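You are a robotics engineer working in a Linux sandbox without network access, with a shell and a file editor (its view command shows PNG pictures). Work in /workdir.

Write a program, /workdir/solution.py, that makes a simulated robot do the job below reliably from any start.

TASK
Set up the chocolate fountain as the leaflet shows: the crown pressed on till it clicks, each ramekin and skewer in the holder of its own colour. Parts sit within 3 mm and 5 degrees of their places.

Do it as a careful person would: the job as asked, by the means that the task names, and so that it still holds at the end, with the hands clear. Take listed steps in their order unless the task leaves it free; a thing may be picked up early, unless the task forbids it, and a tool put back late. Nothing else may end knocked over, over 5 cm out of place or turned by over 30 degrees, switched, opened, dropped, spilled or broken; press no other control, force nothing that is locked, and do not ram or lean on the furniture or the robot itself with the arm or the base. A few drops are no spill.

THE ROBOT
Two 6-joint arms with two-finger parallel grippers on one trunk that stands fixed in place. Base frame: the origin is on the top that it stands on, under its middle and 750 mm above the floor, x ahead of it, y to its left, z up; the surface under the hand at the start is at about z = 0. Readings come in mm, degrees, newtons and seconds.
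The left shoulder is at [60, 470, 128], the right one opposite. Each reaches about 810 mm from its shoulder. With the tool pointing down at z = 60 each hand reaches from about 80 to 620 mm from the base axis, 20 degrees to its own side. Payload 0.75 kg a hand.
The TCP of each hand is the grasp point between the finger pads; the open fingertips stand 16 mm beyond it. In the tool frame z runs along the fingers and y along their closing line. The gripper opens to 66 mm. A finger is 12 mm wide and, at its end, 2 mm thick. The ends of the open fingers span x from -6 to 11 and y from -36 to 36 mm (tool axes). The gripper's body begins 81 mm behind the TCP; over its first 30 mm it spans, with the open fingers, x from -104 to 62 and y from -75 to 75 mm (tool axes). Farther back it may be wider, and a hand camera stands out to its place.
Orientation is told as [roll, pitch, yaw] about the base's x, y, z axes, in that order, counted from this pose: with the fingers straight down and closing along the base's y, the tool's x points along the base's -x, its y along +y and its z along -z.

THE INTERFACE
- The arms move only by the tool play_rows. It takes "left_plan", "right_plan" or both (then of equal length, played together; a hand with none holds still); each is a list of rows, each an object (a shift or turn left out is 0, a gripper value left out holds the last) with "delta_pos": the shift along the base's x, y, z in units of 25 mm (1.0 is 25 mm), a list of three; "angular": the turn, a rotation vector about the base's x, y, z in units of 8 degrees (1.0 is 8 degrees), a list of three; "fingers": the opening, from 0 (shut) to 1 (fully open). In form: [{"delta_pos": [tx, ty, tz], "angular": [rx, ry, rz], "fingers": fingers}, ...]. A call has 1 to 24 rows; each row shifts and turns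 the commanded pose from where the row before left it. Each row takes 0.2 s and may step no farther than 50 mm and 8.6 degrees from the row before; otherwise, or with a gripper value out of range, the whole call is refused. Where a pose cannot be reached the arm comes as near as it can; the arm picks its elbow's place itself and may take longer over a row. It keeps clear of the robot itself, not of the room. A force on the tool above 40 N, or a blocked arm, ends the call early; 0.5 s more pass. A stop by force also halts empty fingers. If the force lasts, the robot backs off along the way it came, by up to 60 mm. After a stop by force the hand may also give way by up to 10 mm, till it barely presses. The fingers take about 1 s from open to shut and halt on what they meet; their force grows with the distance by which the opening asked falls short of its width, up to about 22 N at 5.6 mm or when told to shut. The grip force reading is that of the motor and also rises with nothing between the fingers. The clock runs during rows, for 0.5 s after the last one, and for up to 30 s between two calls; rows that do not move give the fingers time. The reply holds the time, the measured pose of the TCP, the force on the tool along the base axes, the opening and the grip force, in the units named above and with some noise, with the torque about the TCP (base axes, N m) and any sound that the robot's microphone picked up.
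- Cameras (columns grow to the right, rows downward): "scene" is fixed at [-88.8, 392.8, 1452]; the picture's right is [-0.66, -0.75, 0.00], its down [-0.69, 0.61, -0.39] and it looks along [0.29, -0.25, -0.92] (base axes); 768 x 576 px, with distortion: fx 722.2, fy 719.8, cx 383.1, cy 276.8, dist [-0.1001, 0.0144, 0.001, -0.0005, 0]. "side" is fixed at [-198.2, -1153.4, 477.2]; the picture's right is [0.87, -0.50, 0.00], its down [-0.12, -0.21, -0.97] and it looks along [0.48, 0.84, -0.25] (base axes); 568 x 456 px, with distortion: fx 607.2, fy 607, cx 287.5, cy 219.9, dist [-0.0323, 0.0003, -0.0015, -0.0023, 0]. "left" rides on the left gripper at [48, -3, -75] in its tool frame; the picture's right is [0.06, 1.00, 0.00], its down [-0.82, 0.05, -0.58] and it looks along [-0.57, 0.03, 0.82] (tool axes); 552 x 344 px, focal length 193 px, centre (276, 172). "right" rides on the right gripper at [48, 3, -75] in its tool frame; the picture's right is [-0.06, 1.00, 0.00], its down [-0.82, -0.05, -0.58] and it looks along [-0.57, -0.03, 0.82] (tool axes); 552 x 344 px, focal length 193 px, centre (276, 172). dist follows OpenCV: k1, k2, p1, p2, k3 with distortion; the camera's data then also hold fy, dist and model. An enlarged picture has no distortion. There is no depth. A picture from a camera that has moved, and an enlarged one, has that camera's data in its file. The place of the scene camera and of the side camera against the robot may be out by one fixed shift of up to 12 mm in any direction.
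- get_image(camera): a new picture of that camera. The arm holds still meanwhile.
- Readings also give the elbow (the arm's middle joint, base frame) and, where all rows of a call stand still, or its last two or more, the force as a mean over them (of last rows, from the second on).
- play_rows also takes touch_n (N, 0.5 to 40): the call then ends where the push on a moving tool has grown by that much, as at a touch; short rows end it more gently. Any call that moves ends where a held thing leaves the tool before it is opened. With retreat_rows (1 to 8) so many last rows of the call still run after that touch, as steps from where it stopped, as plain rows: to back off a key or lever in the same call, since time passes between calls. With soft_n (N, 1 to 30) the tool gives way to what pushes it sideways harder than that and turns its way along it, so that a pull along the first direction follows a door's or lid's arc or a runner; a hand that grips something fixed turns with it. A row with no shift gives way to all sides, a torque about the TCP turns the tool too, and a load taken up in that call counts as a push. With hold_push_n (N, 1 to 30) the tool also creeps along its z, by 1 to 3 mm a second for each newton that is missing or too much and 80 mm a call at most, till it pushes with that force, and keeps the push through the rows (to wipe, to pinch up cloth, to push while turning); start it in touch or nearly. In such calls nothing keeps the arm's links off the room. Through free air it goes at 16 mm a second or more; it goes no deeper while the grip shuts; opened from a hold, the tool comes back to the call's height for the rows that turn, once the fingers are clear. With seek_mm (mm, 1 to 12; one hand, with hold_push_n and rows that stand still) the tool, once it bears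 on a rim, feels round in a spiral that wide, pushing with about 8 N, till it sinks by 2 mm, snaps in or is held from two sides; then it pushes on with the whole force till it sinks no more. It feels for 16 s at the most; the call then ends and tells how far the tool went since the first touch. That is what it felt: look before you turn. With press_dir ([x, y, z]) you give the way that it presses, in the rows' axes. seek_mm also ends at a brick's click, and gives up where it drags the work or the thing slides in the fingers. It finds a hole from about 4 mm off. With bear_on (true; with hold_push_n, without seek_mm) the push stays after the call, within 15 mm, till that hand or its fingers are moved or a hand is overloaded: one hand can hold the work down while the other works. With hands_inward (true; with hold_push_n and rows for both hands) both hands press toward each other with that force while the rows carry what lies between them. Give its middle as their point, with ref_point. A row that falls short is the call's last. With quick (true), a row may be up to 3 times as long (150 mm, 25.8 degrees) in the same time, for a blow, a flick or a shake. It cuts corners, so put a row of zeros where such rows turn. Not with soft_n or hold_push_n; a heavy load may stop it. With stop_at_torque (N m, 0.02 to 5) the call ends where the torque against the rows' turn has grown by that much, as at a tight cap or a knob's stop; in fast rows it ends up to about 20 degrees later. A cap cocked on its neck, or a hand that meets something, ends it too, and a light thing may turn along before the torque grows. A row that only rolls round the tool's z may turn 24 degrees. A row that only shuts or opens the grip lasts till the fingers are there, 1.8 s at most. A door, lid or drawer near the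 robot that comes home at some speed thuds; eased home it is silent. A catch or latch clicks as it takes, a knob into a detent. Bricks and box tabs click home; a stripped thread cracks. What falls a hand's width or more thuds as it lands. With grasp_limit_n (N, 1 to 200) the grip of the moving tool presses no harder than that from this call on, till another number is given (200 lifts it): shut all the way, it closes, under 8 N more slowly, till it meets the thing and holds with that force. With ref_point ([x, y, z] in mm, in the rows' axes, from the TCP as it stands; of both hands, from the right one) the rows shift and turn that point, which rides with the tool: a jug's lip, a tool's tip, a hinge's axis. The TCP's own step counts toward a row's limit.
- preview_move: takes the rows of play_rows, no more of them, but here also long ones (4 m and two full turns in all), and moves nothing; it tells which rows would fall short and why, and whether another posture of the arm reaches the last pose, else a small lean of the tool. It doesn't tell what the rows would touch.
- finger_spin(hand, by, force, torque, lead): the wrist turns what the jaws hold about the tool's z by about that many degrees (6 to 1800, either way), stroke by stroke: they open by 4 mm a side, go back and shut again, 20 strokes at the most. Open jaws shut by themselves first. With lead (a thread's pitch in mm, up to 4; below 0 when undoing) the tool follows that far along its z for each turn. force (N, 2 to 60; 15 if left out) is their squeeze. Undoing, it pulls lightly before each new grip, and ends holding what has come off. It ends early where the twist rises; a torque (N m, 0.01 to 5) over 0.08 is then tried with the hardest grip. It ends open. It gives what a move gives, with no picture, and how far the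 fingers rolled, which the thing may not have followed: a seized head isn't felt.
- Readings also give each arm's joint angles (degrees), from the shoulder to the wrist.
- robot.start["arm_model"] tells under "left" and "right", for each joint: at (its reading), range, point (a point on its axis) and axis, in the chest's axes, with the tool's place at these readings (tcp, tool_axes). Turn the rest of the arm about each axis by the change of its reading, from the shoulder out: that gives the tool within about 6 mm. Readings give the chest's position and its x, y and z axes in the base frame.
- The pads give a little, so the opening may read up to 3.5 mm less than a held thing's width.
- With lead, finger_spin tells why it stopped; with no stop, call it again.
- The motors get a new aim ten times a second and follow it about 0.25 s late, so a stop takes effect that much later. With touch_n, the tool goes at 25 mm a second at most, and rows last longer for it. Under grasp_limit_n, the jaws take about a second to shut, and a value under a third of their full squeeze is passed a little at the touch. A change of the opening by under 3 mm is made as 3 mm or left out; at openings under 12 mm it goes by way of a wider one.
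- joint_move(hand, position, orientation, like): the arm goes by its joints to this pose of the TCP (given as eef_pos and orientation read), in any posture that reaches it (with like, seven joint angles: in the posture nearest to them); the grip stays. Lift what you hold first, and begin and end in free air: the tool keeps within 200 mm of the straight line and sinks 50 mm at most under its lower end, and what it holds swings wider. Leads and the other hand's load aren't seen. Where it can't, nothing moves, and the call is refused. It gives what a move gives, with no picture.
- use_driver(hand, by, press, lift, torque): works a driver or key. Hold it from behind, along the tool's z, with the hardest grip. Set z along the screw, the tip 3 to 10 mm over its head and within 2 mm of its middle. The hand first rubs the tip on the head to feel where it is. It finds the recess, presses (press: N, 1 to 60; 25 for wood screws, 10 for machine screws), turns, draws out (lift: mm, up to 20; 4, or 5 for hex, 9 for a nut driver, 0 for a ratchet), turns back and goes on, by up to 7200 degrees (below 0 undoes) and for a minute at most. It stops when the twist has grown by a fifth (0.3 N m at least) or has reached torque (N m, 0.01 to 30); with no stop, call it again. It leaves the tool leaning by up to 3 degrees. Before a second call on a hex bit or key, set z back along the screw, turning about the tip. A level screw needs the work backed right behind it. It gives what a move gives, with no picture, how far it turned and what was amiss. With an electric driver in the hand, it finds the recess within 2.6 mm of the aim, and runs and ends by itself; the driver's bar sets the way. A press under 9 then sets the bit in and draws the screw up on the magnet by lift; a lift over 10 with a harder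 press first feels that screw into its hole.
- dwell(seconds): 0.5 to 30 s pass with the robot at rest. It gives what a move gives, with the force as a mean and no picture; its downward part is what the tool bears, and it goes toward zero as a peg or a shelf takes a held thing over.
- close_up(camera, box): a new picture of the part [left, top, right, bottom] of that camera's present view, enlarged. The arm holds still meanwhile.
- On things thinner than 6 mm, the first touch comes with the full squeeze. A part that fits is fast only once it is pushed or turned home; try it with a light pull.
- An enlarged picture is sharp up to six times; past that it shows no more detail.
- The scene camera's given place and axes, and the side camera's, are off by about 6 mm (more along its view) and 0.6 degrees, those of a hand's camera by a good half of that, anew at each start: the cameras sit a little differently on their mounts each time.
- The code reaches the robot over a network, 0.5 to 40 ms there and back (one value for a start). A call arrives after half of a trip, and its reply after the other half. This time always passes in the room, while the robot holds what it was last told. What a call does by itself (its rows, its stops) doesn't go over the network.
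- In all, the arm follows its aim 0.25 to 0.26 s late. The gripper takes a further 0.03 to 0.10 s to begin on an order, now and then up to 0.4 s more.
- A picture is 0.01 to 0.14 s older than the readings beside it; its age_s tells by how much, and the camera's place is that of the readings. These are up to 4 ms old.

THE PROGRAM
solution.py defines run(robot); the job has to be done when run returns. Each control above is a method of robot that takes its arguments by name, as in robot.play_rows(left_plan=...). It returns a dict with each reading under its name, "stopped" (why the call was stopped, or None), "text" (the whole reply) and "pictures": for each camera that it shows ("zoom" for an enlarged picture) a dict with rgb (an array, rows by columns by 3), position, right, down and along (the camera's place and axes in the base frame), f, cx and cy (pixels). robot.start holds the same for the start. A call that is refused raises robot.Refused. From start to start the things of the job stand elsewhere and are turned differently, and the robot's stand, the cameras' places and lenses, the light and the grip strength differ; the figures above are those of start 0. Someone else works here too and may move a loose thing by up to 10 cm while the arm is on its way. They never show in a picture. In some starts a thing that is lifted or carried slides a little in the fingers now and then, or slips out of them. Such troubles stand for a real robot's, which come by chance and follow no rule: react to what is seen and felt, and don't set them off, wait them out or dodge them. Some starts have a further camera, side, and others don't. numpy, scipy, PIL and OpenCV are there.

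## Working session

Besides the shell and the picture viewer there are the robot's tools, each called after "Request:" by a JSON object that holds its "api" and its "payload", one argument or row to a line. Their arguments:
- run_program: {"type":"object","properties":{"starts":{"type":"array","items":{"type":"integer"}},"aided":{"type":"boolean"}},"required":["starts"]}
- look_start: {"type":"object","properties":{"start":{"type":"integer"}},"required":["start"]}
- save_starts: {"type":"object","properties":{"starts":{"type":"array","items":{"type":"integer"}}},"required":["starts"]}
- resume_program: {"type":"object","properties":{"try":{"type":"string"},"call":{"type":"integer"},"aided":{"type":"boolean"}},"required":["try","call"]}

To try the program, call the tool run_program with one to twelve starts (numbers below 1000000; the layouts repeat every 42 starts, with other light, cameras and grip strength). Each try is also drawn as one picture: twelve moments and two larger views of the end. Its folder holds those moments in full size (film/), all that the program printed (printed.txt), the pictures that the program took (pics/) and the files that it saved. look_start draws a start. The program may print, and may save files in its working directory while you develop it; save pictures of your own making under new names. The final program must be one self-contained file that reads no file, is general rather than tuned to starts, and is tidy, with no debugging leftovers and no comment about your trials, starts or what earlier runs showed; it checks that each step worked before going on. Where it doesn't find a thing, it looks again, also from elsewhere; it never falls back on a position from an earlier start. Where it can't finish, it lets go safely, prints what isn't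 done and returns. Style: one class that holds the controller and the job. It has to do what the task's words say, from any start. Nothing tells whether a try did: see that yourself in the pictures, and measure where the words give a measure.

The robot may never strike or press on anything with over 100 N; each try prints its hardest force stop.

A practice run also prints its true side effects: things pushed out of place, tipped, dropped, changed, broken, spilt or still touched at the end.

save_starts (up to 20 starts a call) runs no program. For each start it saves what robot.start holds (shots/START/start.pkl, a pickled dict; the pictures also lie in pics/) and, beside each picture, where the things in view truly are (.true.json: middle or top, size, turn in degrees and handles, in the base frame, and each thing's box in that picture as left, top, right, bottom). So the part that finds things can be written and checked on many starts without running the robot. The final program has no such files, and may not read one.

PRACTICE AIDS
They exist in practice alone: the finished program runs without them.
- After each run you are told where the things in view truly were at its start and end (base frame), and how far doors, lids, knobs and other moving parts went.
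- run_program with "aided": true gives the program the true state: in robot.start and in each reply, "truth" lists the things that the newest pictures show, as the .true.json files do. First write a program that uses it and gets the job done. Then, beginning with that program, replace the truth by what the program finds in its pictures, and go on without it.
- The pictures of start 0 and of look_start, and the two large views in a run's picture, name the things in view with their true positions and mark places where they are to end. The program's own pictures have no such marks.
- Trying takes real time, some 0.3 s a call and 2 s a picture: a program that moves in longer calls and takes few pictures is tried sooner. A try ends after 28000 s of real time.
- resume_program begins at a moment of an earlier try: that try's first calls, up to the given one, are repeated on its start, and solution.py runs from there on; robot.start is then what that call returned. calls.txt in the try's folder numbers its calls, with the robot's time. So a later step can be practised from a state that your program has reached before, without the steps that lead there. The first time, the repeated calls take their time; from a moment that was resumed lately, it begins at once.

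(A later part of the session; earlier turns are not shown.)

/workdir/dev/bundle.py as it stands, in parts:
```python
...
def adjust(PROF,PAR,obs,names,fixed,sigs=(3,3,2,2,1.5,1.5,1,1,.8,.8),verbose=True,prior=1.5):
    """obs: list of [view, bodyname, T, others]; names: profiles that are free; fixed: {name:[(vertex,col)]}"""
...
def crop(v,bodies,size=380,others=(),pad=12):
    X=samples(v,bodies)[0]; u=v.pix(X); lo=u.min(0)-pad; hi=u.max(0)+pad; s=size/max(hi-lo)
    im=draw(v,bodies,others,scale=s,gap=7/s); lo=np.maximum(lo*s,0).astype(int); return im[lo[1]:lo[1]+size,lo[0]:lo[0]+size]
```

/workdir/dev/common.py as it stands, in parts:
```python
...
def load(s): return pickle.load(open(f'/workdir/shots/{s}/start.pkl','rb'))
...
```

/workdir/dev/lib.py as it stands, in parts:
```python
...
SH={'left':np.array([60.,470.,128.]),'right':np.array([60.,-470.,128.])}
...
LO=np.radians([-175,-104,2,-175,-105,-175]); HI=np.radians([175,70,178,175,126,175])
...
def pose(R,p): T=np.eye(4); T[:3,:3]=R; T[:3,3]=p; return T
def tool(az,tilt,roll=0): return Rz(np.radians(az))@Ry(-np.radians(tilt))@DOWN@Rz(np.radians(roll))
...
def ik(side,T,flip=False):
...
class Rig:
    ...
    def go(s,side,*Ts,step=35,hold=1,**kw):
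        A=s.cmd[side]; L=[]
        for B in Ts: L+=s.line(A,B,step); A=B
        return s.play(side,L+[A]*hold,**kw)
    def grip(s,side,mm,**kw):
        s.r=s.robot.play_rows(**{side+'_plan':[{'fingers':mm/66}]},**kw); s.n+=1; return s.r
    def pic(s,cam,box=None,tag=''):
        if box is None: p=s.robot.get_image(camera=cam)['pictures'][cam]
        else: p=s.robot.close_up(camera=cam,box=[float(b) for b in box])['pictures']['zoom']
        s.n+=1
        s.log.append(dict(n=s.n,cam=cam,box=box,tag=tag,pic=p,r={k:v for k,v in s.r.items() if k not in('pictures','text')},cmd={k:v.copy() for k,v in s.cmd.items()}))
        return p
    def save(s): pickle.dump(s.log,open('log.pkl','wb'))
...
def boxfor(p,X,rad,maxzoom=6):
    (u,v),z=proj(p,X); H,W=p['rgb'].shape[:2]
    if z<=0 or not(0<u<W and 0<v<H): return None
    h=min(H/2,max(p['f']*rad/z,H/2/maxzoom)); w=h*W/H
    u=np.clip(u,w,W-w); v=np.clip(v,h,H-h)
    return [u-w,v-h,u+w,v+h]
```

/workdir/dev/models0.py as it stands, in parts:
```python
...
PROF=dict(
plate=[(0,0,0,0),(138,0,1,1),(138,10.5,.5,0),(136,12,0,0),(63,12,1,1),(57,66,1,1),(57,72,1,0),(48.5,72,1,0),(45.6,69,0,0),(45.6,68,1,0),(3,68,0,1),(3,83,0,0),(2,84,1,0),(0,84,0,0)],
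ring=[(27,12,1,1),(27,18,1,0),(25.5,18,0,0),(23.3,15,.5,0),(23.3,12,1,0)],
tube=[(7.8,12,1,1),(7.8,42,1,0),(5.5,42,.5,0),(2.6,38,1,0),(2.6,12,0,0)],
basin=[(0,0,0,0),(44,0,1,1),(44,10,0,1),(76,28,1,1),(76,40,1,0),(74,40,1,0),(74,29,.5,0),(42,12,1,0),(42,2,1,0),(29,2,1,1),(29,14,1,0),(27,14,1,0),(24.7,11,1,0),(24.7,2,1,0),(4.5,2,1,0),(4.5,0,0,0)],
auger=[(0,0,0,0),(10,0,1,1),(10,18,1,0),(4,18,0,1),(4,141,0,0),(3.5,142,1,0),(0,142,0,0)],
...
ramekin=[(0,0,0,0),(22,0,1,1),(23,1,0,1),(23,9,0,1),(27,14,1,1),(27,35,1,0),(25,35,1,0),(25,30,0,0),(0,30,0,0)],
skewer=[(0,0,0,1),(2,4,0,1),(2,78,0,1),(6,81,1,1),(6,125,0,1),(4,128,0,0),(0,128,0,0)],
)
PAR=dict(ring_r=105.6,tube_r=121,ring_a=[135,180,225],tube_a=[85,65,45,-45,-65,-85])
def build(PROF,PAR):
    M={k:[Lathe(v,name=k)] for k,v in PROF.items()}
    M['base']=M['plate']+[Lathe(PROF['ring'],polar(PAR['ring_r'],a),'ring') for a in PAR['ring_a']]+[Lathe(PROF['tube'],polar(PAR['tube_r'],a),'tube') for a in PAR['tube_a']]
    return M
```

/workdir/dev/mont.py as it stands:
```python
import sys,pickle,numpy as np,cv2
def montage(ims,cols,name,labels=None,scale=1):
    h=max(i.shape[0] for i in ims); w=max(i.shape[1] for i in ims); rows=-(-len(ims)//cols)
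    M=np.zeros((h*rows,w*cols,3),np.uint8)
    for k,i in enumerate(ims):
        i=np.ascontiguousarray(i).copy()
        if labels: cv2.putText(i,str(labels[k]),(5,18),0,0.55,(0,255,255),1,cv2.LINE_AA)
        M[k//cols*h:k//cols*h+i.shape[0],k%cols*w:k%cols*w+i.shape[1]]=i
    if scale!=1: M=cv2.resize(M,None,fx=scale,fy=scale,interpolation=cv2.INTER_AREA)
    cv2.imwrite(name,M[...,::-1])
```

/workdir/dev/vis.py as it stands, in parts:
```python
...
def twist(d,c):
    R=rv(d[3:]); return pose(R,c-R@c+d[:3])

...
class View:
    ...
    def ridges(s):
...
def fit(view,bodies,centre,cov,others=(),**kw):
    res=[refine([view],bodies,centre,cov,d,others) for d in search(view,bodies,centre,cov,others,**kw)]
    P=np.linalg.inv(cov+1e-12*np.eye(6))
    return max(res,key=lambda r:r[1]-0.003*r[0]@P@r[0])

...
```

View /workdir/dev/a.png

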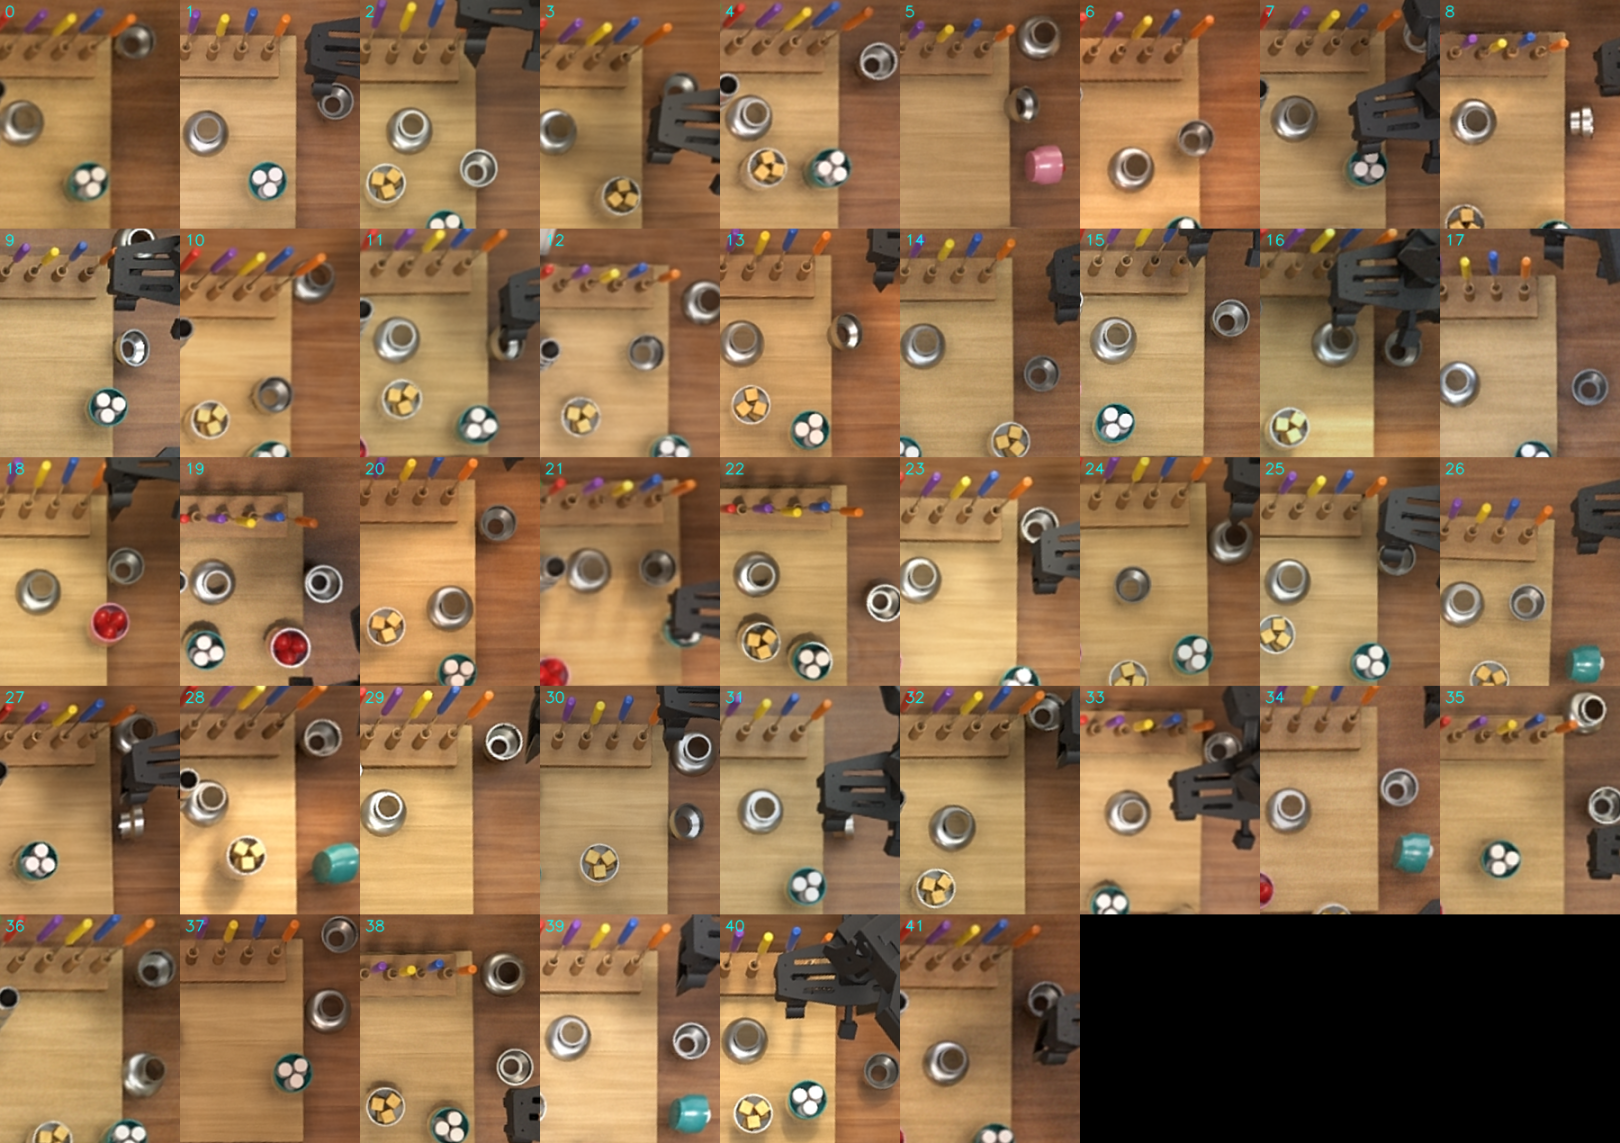

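```bash
cd /workdir; cat > solution.py <<'EOF'
import sys; sys.path.insert(0,'/workdir/dev')
from lib import *
def run(robot):
    g=Rig(robot)
    T={t['name']:np.array(t['centre']) for t in robot.start['truth']}
    B=T['fountain base']*[1,1,0]; g.log.append(dict(truth=robot.start['truth'],cam='',tag='truth'))
    park={'left':pose(tool(20,0),[300,560,320]),'right':pose(tool(-20,0),[300,-560,320])}
    for s in park:
        A=g.cmd[s].copy(); A[2,3]=320; g.go(s,A,park[s])
    def pol(r,a,z): return B+[r*np.cos(np.radians(a)),r*np.sin(np.radians(a)),z]
    eight=B[0]<360
    O=dict(basin=(T['fountain basin'],85,'left'),socket=(T['fountain basin']-[0,0,8],48,'left'),auger=(T['auger'],85,'left'),hub=(T['auger']-[0,0,55],28,'left'),large=(T['large tier'],65,'left'),medium=(T['medium tier'],52,'left'),
       red=(pol(121,85,42),26,'left'),pink=(pol(105,135,27),38,'left'),top=(B+[0,0,82],66,'left'),
       tower=(T['fountain tower'],78,'right'),small=(T['small tier'],42,'right'),crown=(np.array([361,-384,22.]) if eight else B+[13,-376,24],36,'right'),
       ramekin=(T['sponge ramekin'],40,'right'),straw=(T['strawberry ramekin'],40,'right'),teal=(pol(105,225,27),38,'right'),skewer=(B+[106,-333,100],70,'right'))
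    for cam in ('scene','side'):
        p=g.pic(cam)
        for k,(c,r,s) in O.items():
            b=boxfor(p,c,r+10)
            if b: g.pic(cam,b,k)
    for k,(c,r,s) in O.items():
        az=np.degrees(np.arctan2(*(c-SH[s])[1::-1]))
        for tilt,da in ((-10,0),(20,15),(45,-10)):
            tall=k in('auger','tower','skewer','hub')
            if tall and tilt<0: tilt=55; da=10
            R=tool(az+da,tilt); X=pose(R,c-R@[22,0,125 if tall else 95 if k in('basin','red','pink','teal','top') else 80]); q=ik(s,X)
            if q is None or (q<LO+.1).any() or (q>HI-.1).any() or q[4]<.1: print('skip',k,tilt); continue
            A=g.cmd[s].copy(); A[2,3]=max(A[2,3],230); Y=X.copy(); Y[2,3]=max(X[2,3],230)
            if tilt<0 or tilt==55: g.go(s,A,Y,X,hold=2)
            else: g.go(s,X,hold=2)
            p=g.pic(s,tag=k+'_full'); b=boxfor(p,c,r+14)
            if b: g.pic(s,b,k)
        if k in('top','skewer'):
            A=g.cmd[s].copy(); A[2,3]=300; g.go(s,A,park[s])
    for s in park:
        for w in (66,50,30,12,0):
            g.grip(s,w); g.pic(s,tag='fingers'); g.pic(s,[176,90,376,215],'tips')
    p=g.pic('side')
    for az,roll in((0,0),(0,90)):
        g.go('right',pose(tool(40,0,roll),[300,-250,260]),hold=2); g.grip('right',66 if roll else 20)
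        g.pic('side',boxfor(p,[300,-250,370],160),'hand'); 
    g.save()
EOF
```

```text
(no output)
```

Request:
{"api": "run_program", "payload": {
  "starts": [8,12],
  "aided": true
}}

```text
start 8: the program ran to its end; ended at 139 s after 194 calls; force stops 0; side effects: none; picture: runs/008_start8/film.png
truly, at the start (base frame, mm): fountain base middle [347.0, 71.0, 54.0], turned -90.0 degrees; fountain basin middle [406.0, 308.0, 32.0], turned -90.0 degrees; auger middle [447.0, 443.0, 95.0], turned -90.0 degrees; fountain tower middle [360.0, -129.0, 77.0], turned -90.0 degrees; large tier middle [303.0, 480.0, 27.0], turned -111.0 degrees; medium tier middle [217.0, 287.0, 25.0], turned -4.0 degrees; small tier middle [360.0, -217.0, 24.0], turned -90.0 degrees; strawberry ramekin middle [268.0, -124.0, 34.0], turned -90.0 degrees; sponge ramekin middle [216.0, -199.0, 34.0], turned -167.0 degrees; marshmallow ramekin middle [195.0, -325.0, 34.0], turned -67.0 degrees; dipping skewer middle [455.0, -143.0, 88.0], turned -90.0 degrees; dipping skewer middle [452.0, -302.0, 88.0], turned -90.0 degrees; dipping skewer middle [452.0, -224.0, 88.0], turned -90.0 degrees; dipping skewer middle [455.0, -108.0, 88.0], turned -90.0 degrees; dipping skewer middle [456.0, -262.0, 88.0], turned -90.0 degrees; dipping skewer middle [455.0, -186.0, 88.0], turned -90.0 degrees
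truly, at the end (base frame, mm): fountain base middle [347.0, 71.0, 54.0], turned -90.0 degrees; fountain basin middle [406.0, 308.0, 32.0], turned -90.0 degrees; auger middle [447.0, 443.0, 95.0], turned -90.0 degrees; fountain tower middle [360.0, -129.0, 77.0], turned -90.0 degrees; large tier middle [303.0, 480.0, 27.0], turned -111.0 degrees; medium tier middle [217.0, 287.0, 25.0], turned -4.0 degrees; small tier middle [360.0, -217.0, 24.0], turned -90.0 degrees; strawberry ramekin middle [268.0, -124.0, 34.0], turned -90.0 degrees; sponge ramekin middle [263.0, -284.0, 34.0], turned -168.0 degrees; marshmallow ramekin middle [195.0, -325.0, 34.0], turned -67.0 degrees; dipping skewer middle [455.0, -143.0, 88.0], turned -90.0 degrees; dipping skewer middle [452.0, -302.0, 88.0], turned -90.0 degrees; dipping skewer middle [452.0, -224.0, 88.0], turned -90.0 degrees; dipping skewer middle [455.0, -108.0, 88.0], turned -90.0 degrees; dipping skewer middle [456.0, -262.0, 88.0], turned -90.0 degrees; dipping skewer middle [455.0, -186.0, 88.0], turned -90.0 degrees
skip top -10
skip teal -10

start 12: the program ran to its end; ended at 156 s after 208 calls; force stops 0; side effects: none; picture: runs/008_start12/film.png
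truly, at the start (base frame, mm): fountain base middle [397.0, 21.0, 54.0], turned -90.0 degrees; fountain basin middle [456.0, 258.0, 32.0], turned -90.0 degrees; auger middle [497.0, 393.0, 95.0], turned -90.0 degrees; fountain tower middle [403.0, -195.0, 77.0], turned -57.0 degrees; large tier middle [255.0, 378.0, 27.0], turned -102.0 degrees; medium tier middle [305.0, 233.0, 25.0], turned -90.0 degrees; small tier middle [486.0, -453.0, 12.0], turned -46.0 degrees; strawberry ramekin middle [206.0, -208.0, 27.0], turned -88.0 degrees; sponge ramekin middle [318.0, -262.0, 34.0], turned -90.0 degrees; marshmallow ramekin middle [266.0, -389.0, 34.0], turned 118.0 degrees; dipping skewer middle [505.0, -193.0, 88.0], turned -90.0 degrees; dipping skewer middle [502.0, -352.0, 88.0], turned -90.0 degrees; dipping skewer middle [502.0, -274.0, 88.0], turned -90.0 degrees; dipping skewer middle [505.0, -158.0, 88.0], turned -90.0 degrees; dipping skewer middle [506.0, -311.0, 88.0], turned -90.0 degrees; dipping skewer middle [505.0, -236.0, 88.0], turned -90.0 degrees
truly, at the end (base frame, mm): fountain base middle [397.0, 21.0, 54.0], turned -90.0 degrees; fountain basin middle [456.0, 258.0, 32.0], turned -90.0 degrees; auger middle [497.0, 393.0, 95.0], turned -90.0 degrees; fountain tower middle [403.0, -195.0, 77.0], turned -57.0 degrees; large tier middle [255.0, 378.0, 27.0], turned -102.0 degrees; medium tier middle [305.0, 233.0, 25.0], turned -90.0 degrees; small tier middle [486.0, -453.0, 12.0], turned -46.0 degrees; strawberry ramekin middle [206.0, -208.0, 27.0], turned -88.0 degrees; sponge ramekin middle [318.0, -262.0, 34.0], turned -90.0 degrees; marshmallow ramekin middle [266.0, -389.0, 34.0], turned 118.0 degrees; dipping skewer middle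 [505.0, -193.0, 88.0], turned -90.0 degrees; dipping skewer middle [502.0, -352.0, 88.0], turned -90.0 degrees; dipping skewer middle [502.0, -274.0, 88.0], turned -90.0 degrees; dipping skewer middle [505.0, -158.0, 88.0], turned -90.0 degrees; dipping skewer middle [506.0, -311.0, 88.0], turned -90.0 degrees; dipping skewer middle [505.0, -236.0, 88.0], turned -90.0 degrees
skip top -10
```

```bash
cd /workdir/dev; python3 -c "
from mont import *
A=pickle.load(open('../runs/008_start8/log.pkl','rb')); B=pickle.load(open('../runs/008_start12/log.pkl','rb'))
def sel(L,tag,cams=('left','right','scene','side')): return [l['pic']['rgb'] for l in L if l['tag']==tag and l['cam'] in cams]
def sq(i): 
    h,w=i.shape[:2]; return cv2.resize(i[:,(w-h)//2:(w+h)//2],(330,330),interpolation=cv2.INTER_AREA)
H=('left','right')
ims=sel(A,'crown')+sel(B,'crown')+sel(B,'socket',H)+sel(B,'hub',H)[:2]+sel(B,'red',H)+sel(B,'pink',H)[1:]
montage([sq(i) for i in ims],5,'a.png')
montage(sel(A,'hand')+sel(B,'hand')+[sel(B,'fingers')[k] for k in (7,8)]+[sel(B,'tips')[k] for k in (5,8,9)],3,'b.png',scale=.85)
"
```

```text
(no output)
```

View /workdir/dev/a.png

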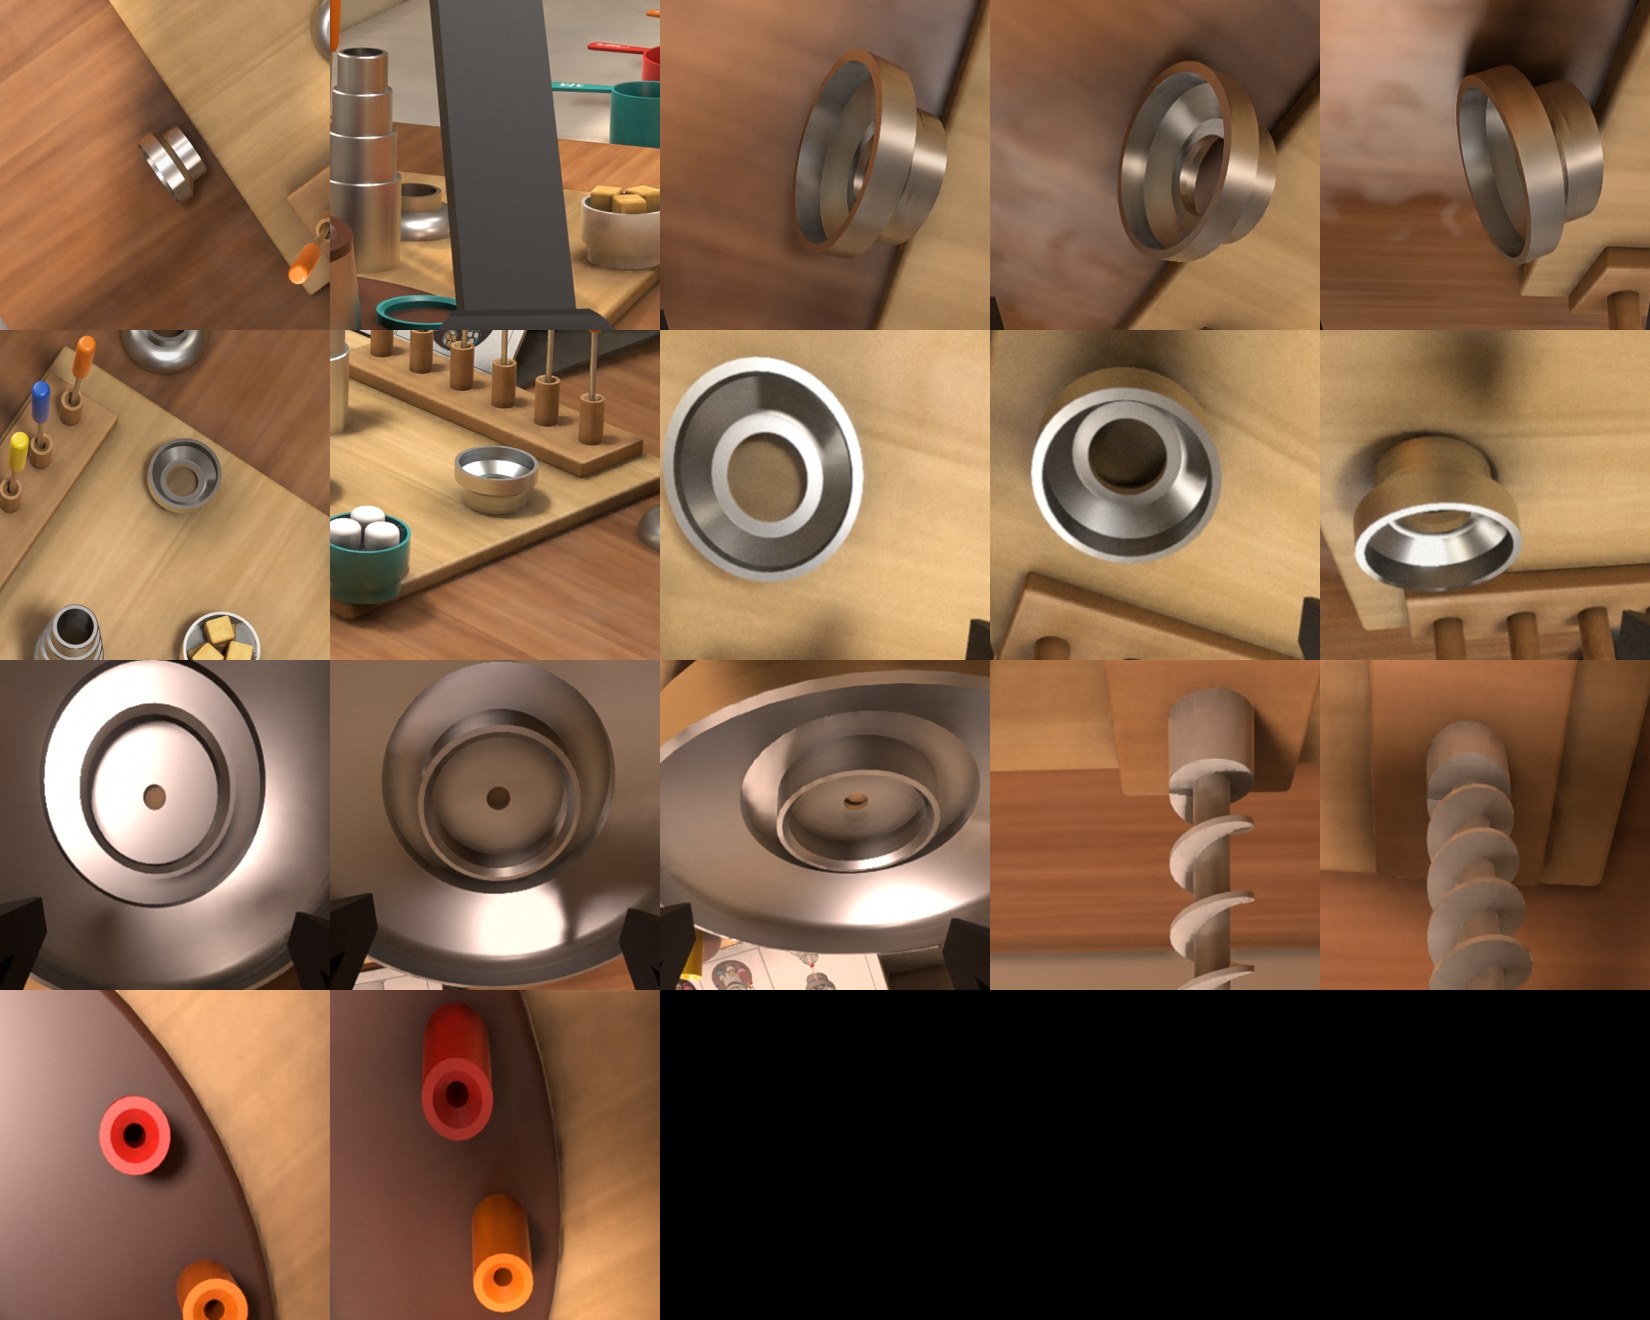

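View /workdir/dev/b.png

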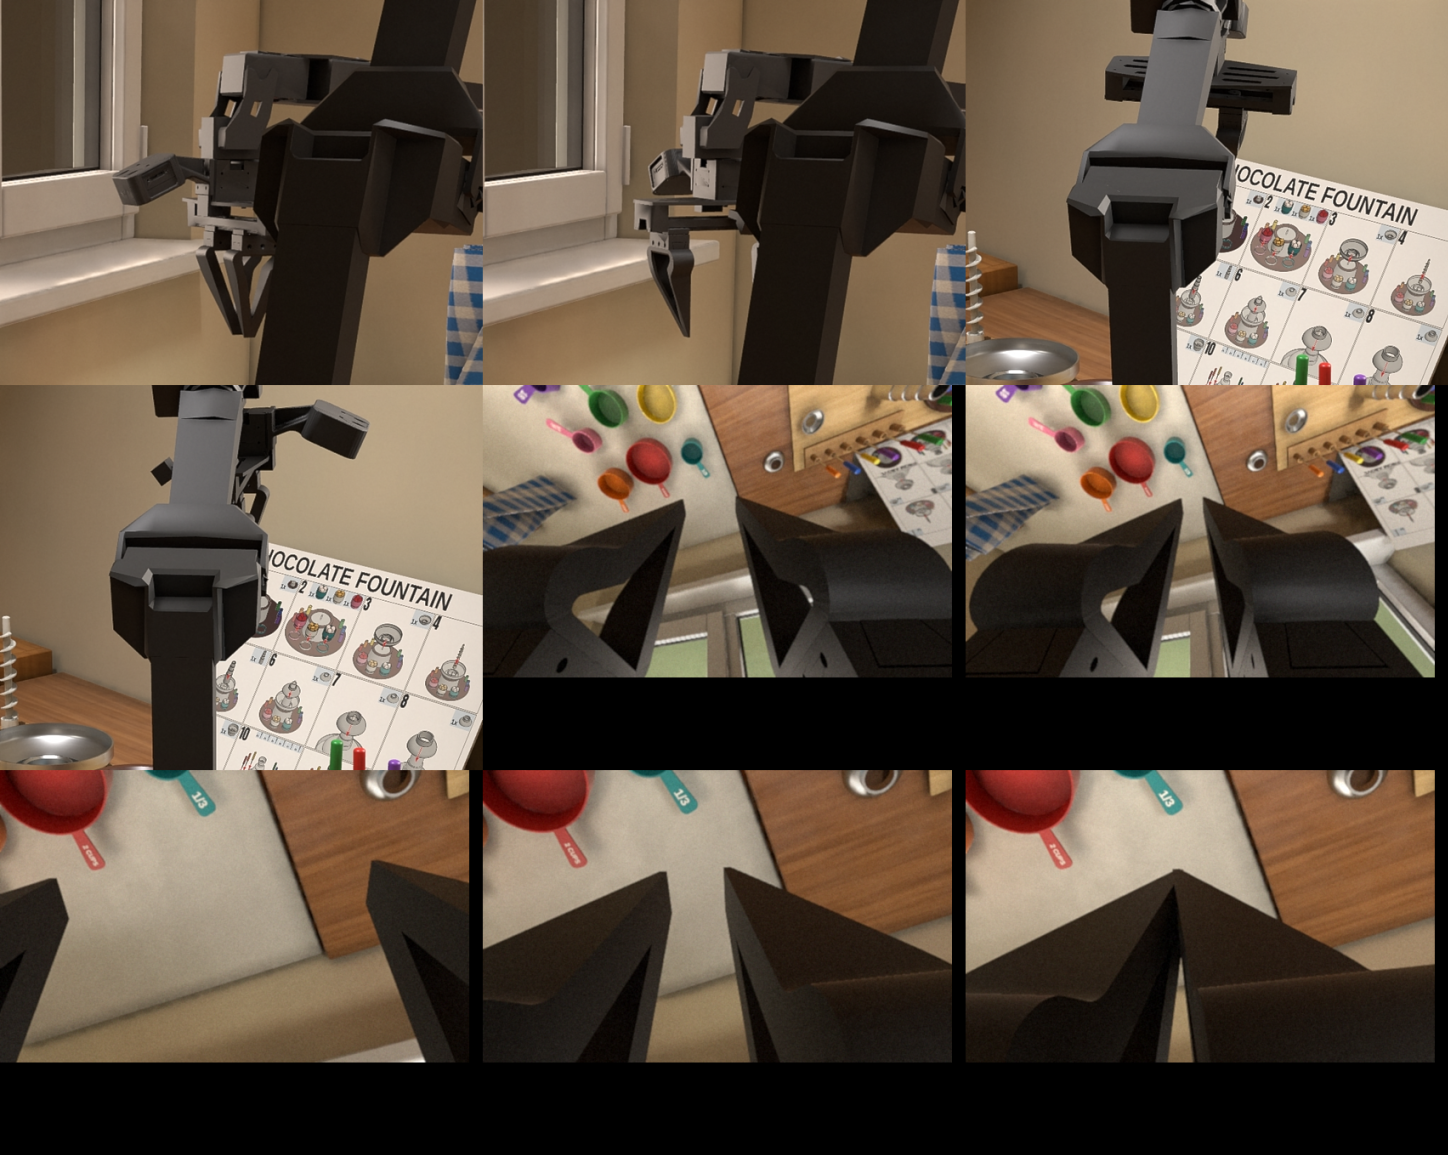

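```bash
cd /workdir/dev; python3 - <<'EOF'
import re
s=open('models0.py').read()
s=s.replace("skewer=[","crown=[(15,9,0,0),(15,0,1,0),(18.5,0,1,1),(18.5,11,1,1),(25,17,1,1),(25,27,1,0),(23,27,1,0),(23,20,1,0),(15,13,1,0),(10.5,13,1,0),(10.5,9,1,0),(15,9,0,0)],\nskewer=[")
s=re.sub(r"\nbasin=.*\n","\nbasin=[(0,0,0,0),(44.5,0,1,1),(44.5,12,0,1),(76,28,1,1),(76,40,1,0),(74,40,1,0),(74,29,.5,0),(42,14,1,0),(42,2,1,0),(29,2,1,1),(29,16,1,0),(27,16,1,0),(24.7,12,1,0),(24.7,2,1,0),(4.3,2,1,0),(4.3,0,0,0)],\n",s)
s=re.sub(r"\nauger=.*\n","\nauger=[(0,0,0,0),(9.5,0,1,1),(9.5,20,1,0),(4,20,0,1),(4,141,0,0),(3.5,142,1,0),(0,142,0,0)],\n",s)
open('models0.py','w').write(s)
EOF
cat > t7.py <<'EOF'
from bundle import *
import sys
M=build(PROF,PAR)
LOGS=[pickle.load(open(f'../runs/008_start{s}/log.pkl','rb')) for s in (8,12)]
NAMES=dict(basin=('fountain basin',['basin','socket']),auger=('auger',['auger','hub']),tower=('fountain tower',['tower']),large=('large tier',['large']),medium=('medium tier',['medium']),small=('small tier',['small']),ramekin=('sponge ramekin',['ramekin','straw']),crown=('',['crown']),skewer=('',['skewer']),base=('fountain base',['red','pink','teal','top']))
FIX=dict(basin=[(3,0),(4,1)],auger=[(1,1),(5,1)],tower=[(1,0),(1,1)],large=[(2,0),(7,1)],medium=[(2,0),(7,1)],small=[(2,0),(7,1)],ramekin=[(4,0),(1,1)],crown=[(4,0),(1,1)],skewer=[(3,0),(6,1)])
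def collect(k):
    obs=[]
    for li,L in enumerate(LOGS):
        T={t['name']:t for t in L[0]['truth']}; B=np.array(T['fountain base']['centre'])*[1,1,0]
        for l in L:
            if l['tag'] not in NAMES[k][1]: continue
            R=np.eye(3); hand=l['cam'] in('left','right')
            if k=='crown':
                if li==0: p=[361,-372,24]; R=Rot.from_rotvec([np.pi/2,0,0]).as_matrix()
                else: p=B+[13,-376,12]
            elif k=='skewer': p=B+[106,-333,24]
            else:
                t=T['strawberry ramekin' if l['tag']=='straw' else NAMES[k][0]]; p=t['centre'][:2]+[t['foot_top_z'][0]]
                if t['tilt']>3 or (li==0 and l['tag']=='ramekin' and hand): continue
            X=pose(R,p); v=View(l['pic']); c=X[:3,3]+X[:3,2]*M[k][0].P[:,1].mean()
            cov=np.diag([9,9,5]+[0.04 if hand else 0.1 if k=='crown' and li==0 else 0.01]*3)**2
            d,sc,C,n=fit(v,[(M[k],X)],c,cov,spreads=(10,6,3,2),n=8000)
            v._maps={'r':(0,0,v.ridges()[2])}
            obs.append([v,k,twist(d,c)@X,(),sc,l['cam']])
    return obs
from scipy.spatial.transform import Rotation as Rot
if __name__=='__main__':
  ims=[]
  for k in sys.argv[1:]:
    obs=collect(k); print(k,[(o[5][:2],round(o[4],2)) for o in obs]); obs=[o[:4] for o in obs if o[4]>0.22]
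    P,Q=adjust(PROF,PAR,obs,[k] if k!='base' else ['plate','ring','tube'],{k:FIX[k]} if k!='base' else {'plate':[(1,0),(1,1),(4,1)]},sigs=(4,4,3,3,2,2,1.5,1.5,1,1,.8,.8))
    Mk=build(P,Q)[k]; ims+=[crop(o[0],[(Mk,o[2])],size=320) for o in obs[-5:]]; ims+=[ims[0]*0]*(-len(ims)%5)
  montage(ims,5,'a.png')
EOF
python3 t7.py crown basin tower auger
```

```text
crown [('sc', 0.68), ('si', 0.05), ('ri', 0.3), ('ri', 0.34), ('ri', 0.32), ('sc', 0.58), ('si', 0.48), ('ri', 0.47), ('ri', 0.44), ('ri', 0.48)]
scores [0.77 0.33 0.31 0.34 0.88 0.66 0.88 0.84 0.74]
crown (14.6,9.0?) (14.6,0.0) (18.1,0.0) (18.1,11.4) (25.0,16.8) (25.0,26.7) (22.4,26.7) (22.4,18.4) (15.4,12.3) (11.2,12.3) (11.2,9.3) (15.0?,9.3)
105.6 121.0
basin [('sc', 0.74), ('sc', 0.74), ('si', 0.58), ('si', 0.61), ('le', 0.26), ('le', 0.28), ('le', 0.51), ('le', 0.34), ('sc', 0.78), ('sc', 0.77), ('si', 0.4), ('si', 0.4), ('le', 0.59), ('le', 0.53), ('le', 0.55), ('le', 0.55), ('le', 0.49), ('le', 0.52)]
scores [0.84 0.84 0.72 0.75 0.32 0.4  0.68 0.67 0.85 0.85 0.47 0.46 0.67 0.65 0.71 0.7  0.73 0.72]
basin (0.0,0.1) (44.6,0.1) (44.6,10.7) (76.0,24.9) (76.0,40.0) (74.0,40.0) (74.0,26.5) (41.9,9.9) (41.9,3.5) (28.9,3.5) (28.9,16.0) (27.1,16.0) (24.6,13.4) (24.6,3.9) (4.4,3.9) (4.4,0.0?)
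105.6 121.0
tower [('sc', 0.72), ('si', 0.51), ('ri', 0.47), ('ri', 0.5), ('ri', 0.5), ('sc', 0.72), ('si', 0.48), ('ri', 0.44), ('ri', 0.46), ('ri', 0.46)]
scores [0.71 0.76 0.67 0.63 0.61 0.7  0.59 0.59 0.57 0.54]
tower (0.0,-0.0) (24.0,-0.0) (24.0,54.2) (23.9,54.2) (21.0,54.2) (21.0,82.2) (20.8,82.2) (18.0,82.2) (18.0,107.1) (17.9,107.1) (14.8,107.1) (14.8,128.7) (14.6,129.6) (12.0,129.6) (12.0,0.0?)
105.6 121.0
auger [('sc', 0.38), ('sc', 0.39), ('si', 0.41), ('si', 0.29), ('le', 0.41), ('le', 0.42), ('sc', 0.41), ('sc', 0.41), ('si', 0.46), ('si', 0.43), ('le', 0.57), ('le', 0.34), ('le', 0.54), ('le', 0.46), ('le', 0.43), ('le', 0.56)]
scores [0.38 0.37 0.64 0.6  0.55 0.52 0.37 0.39 0.68 0.62 0.64 0.33 0.6  0.61 0.46 0.6 ]
auger (0.0,0.0) (10.3,0.0) (10.3,18.5) (4.4,18.5) (4.4,141.0?) (4.3,142.0) (0.0,142.0)
105.6 121.0
```

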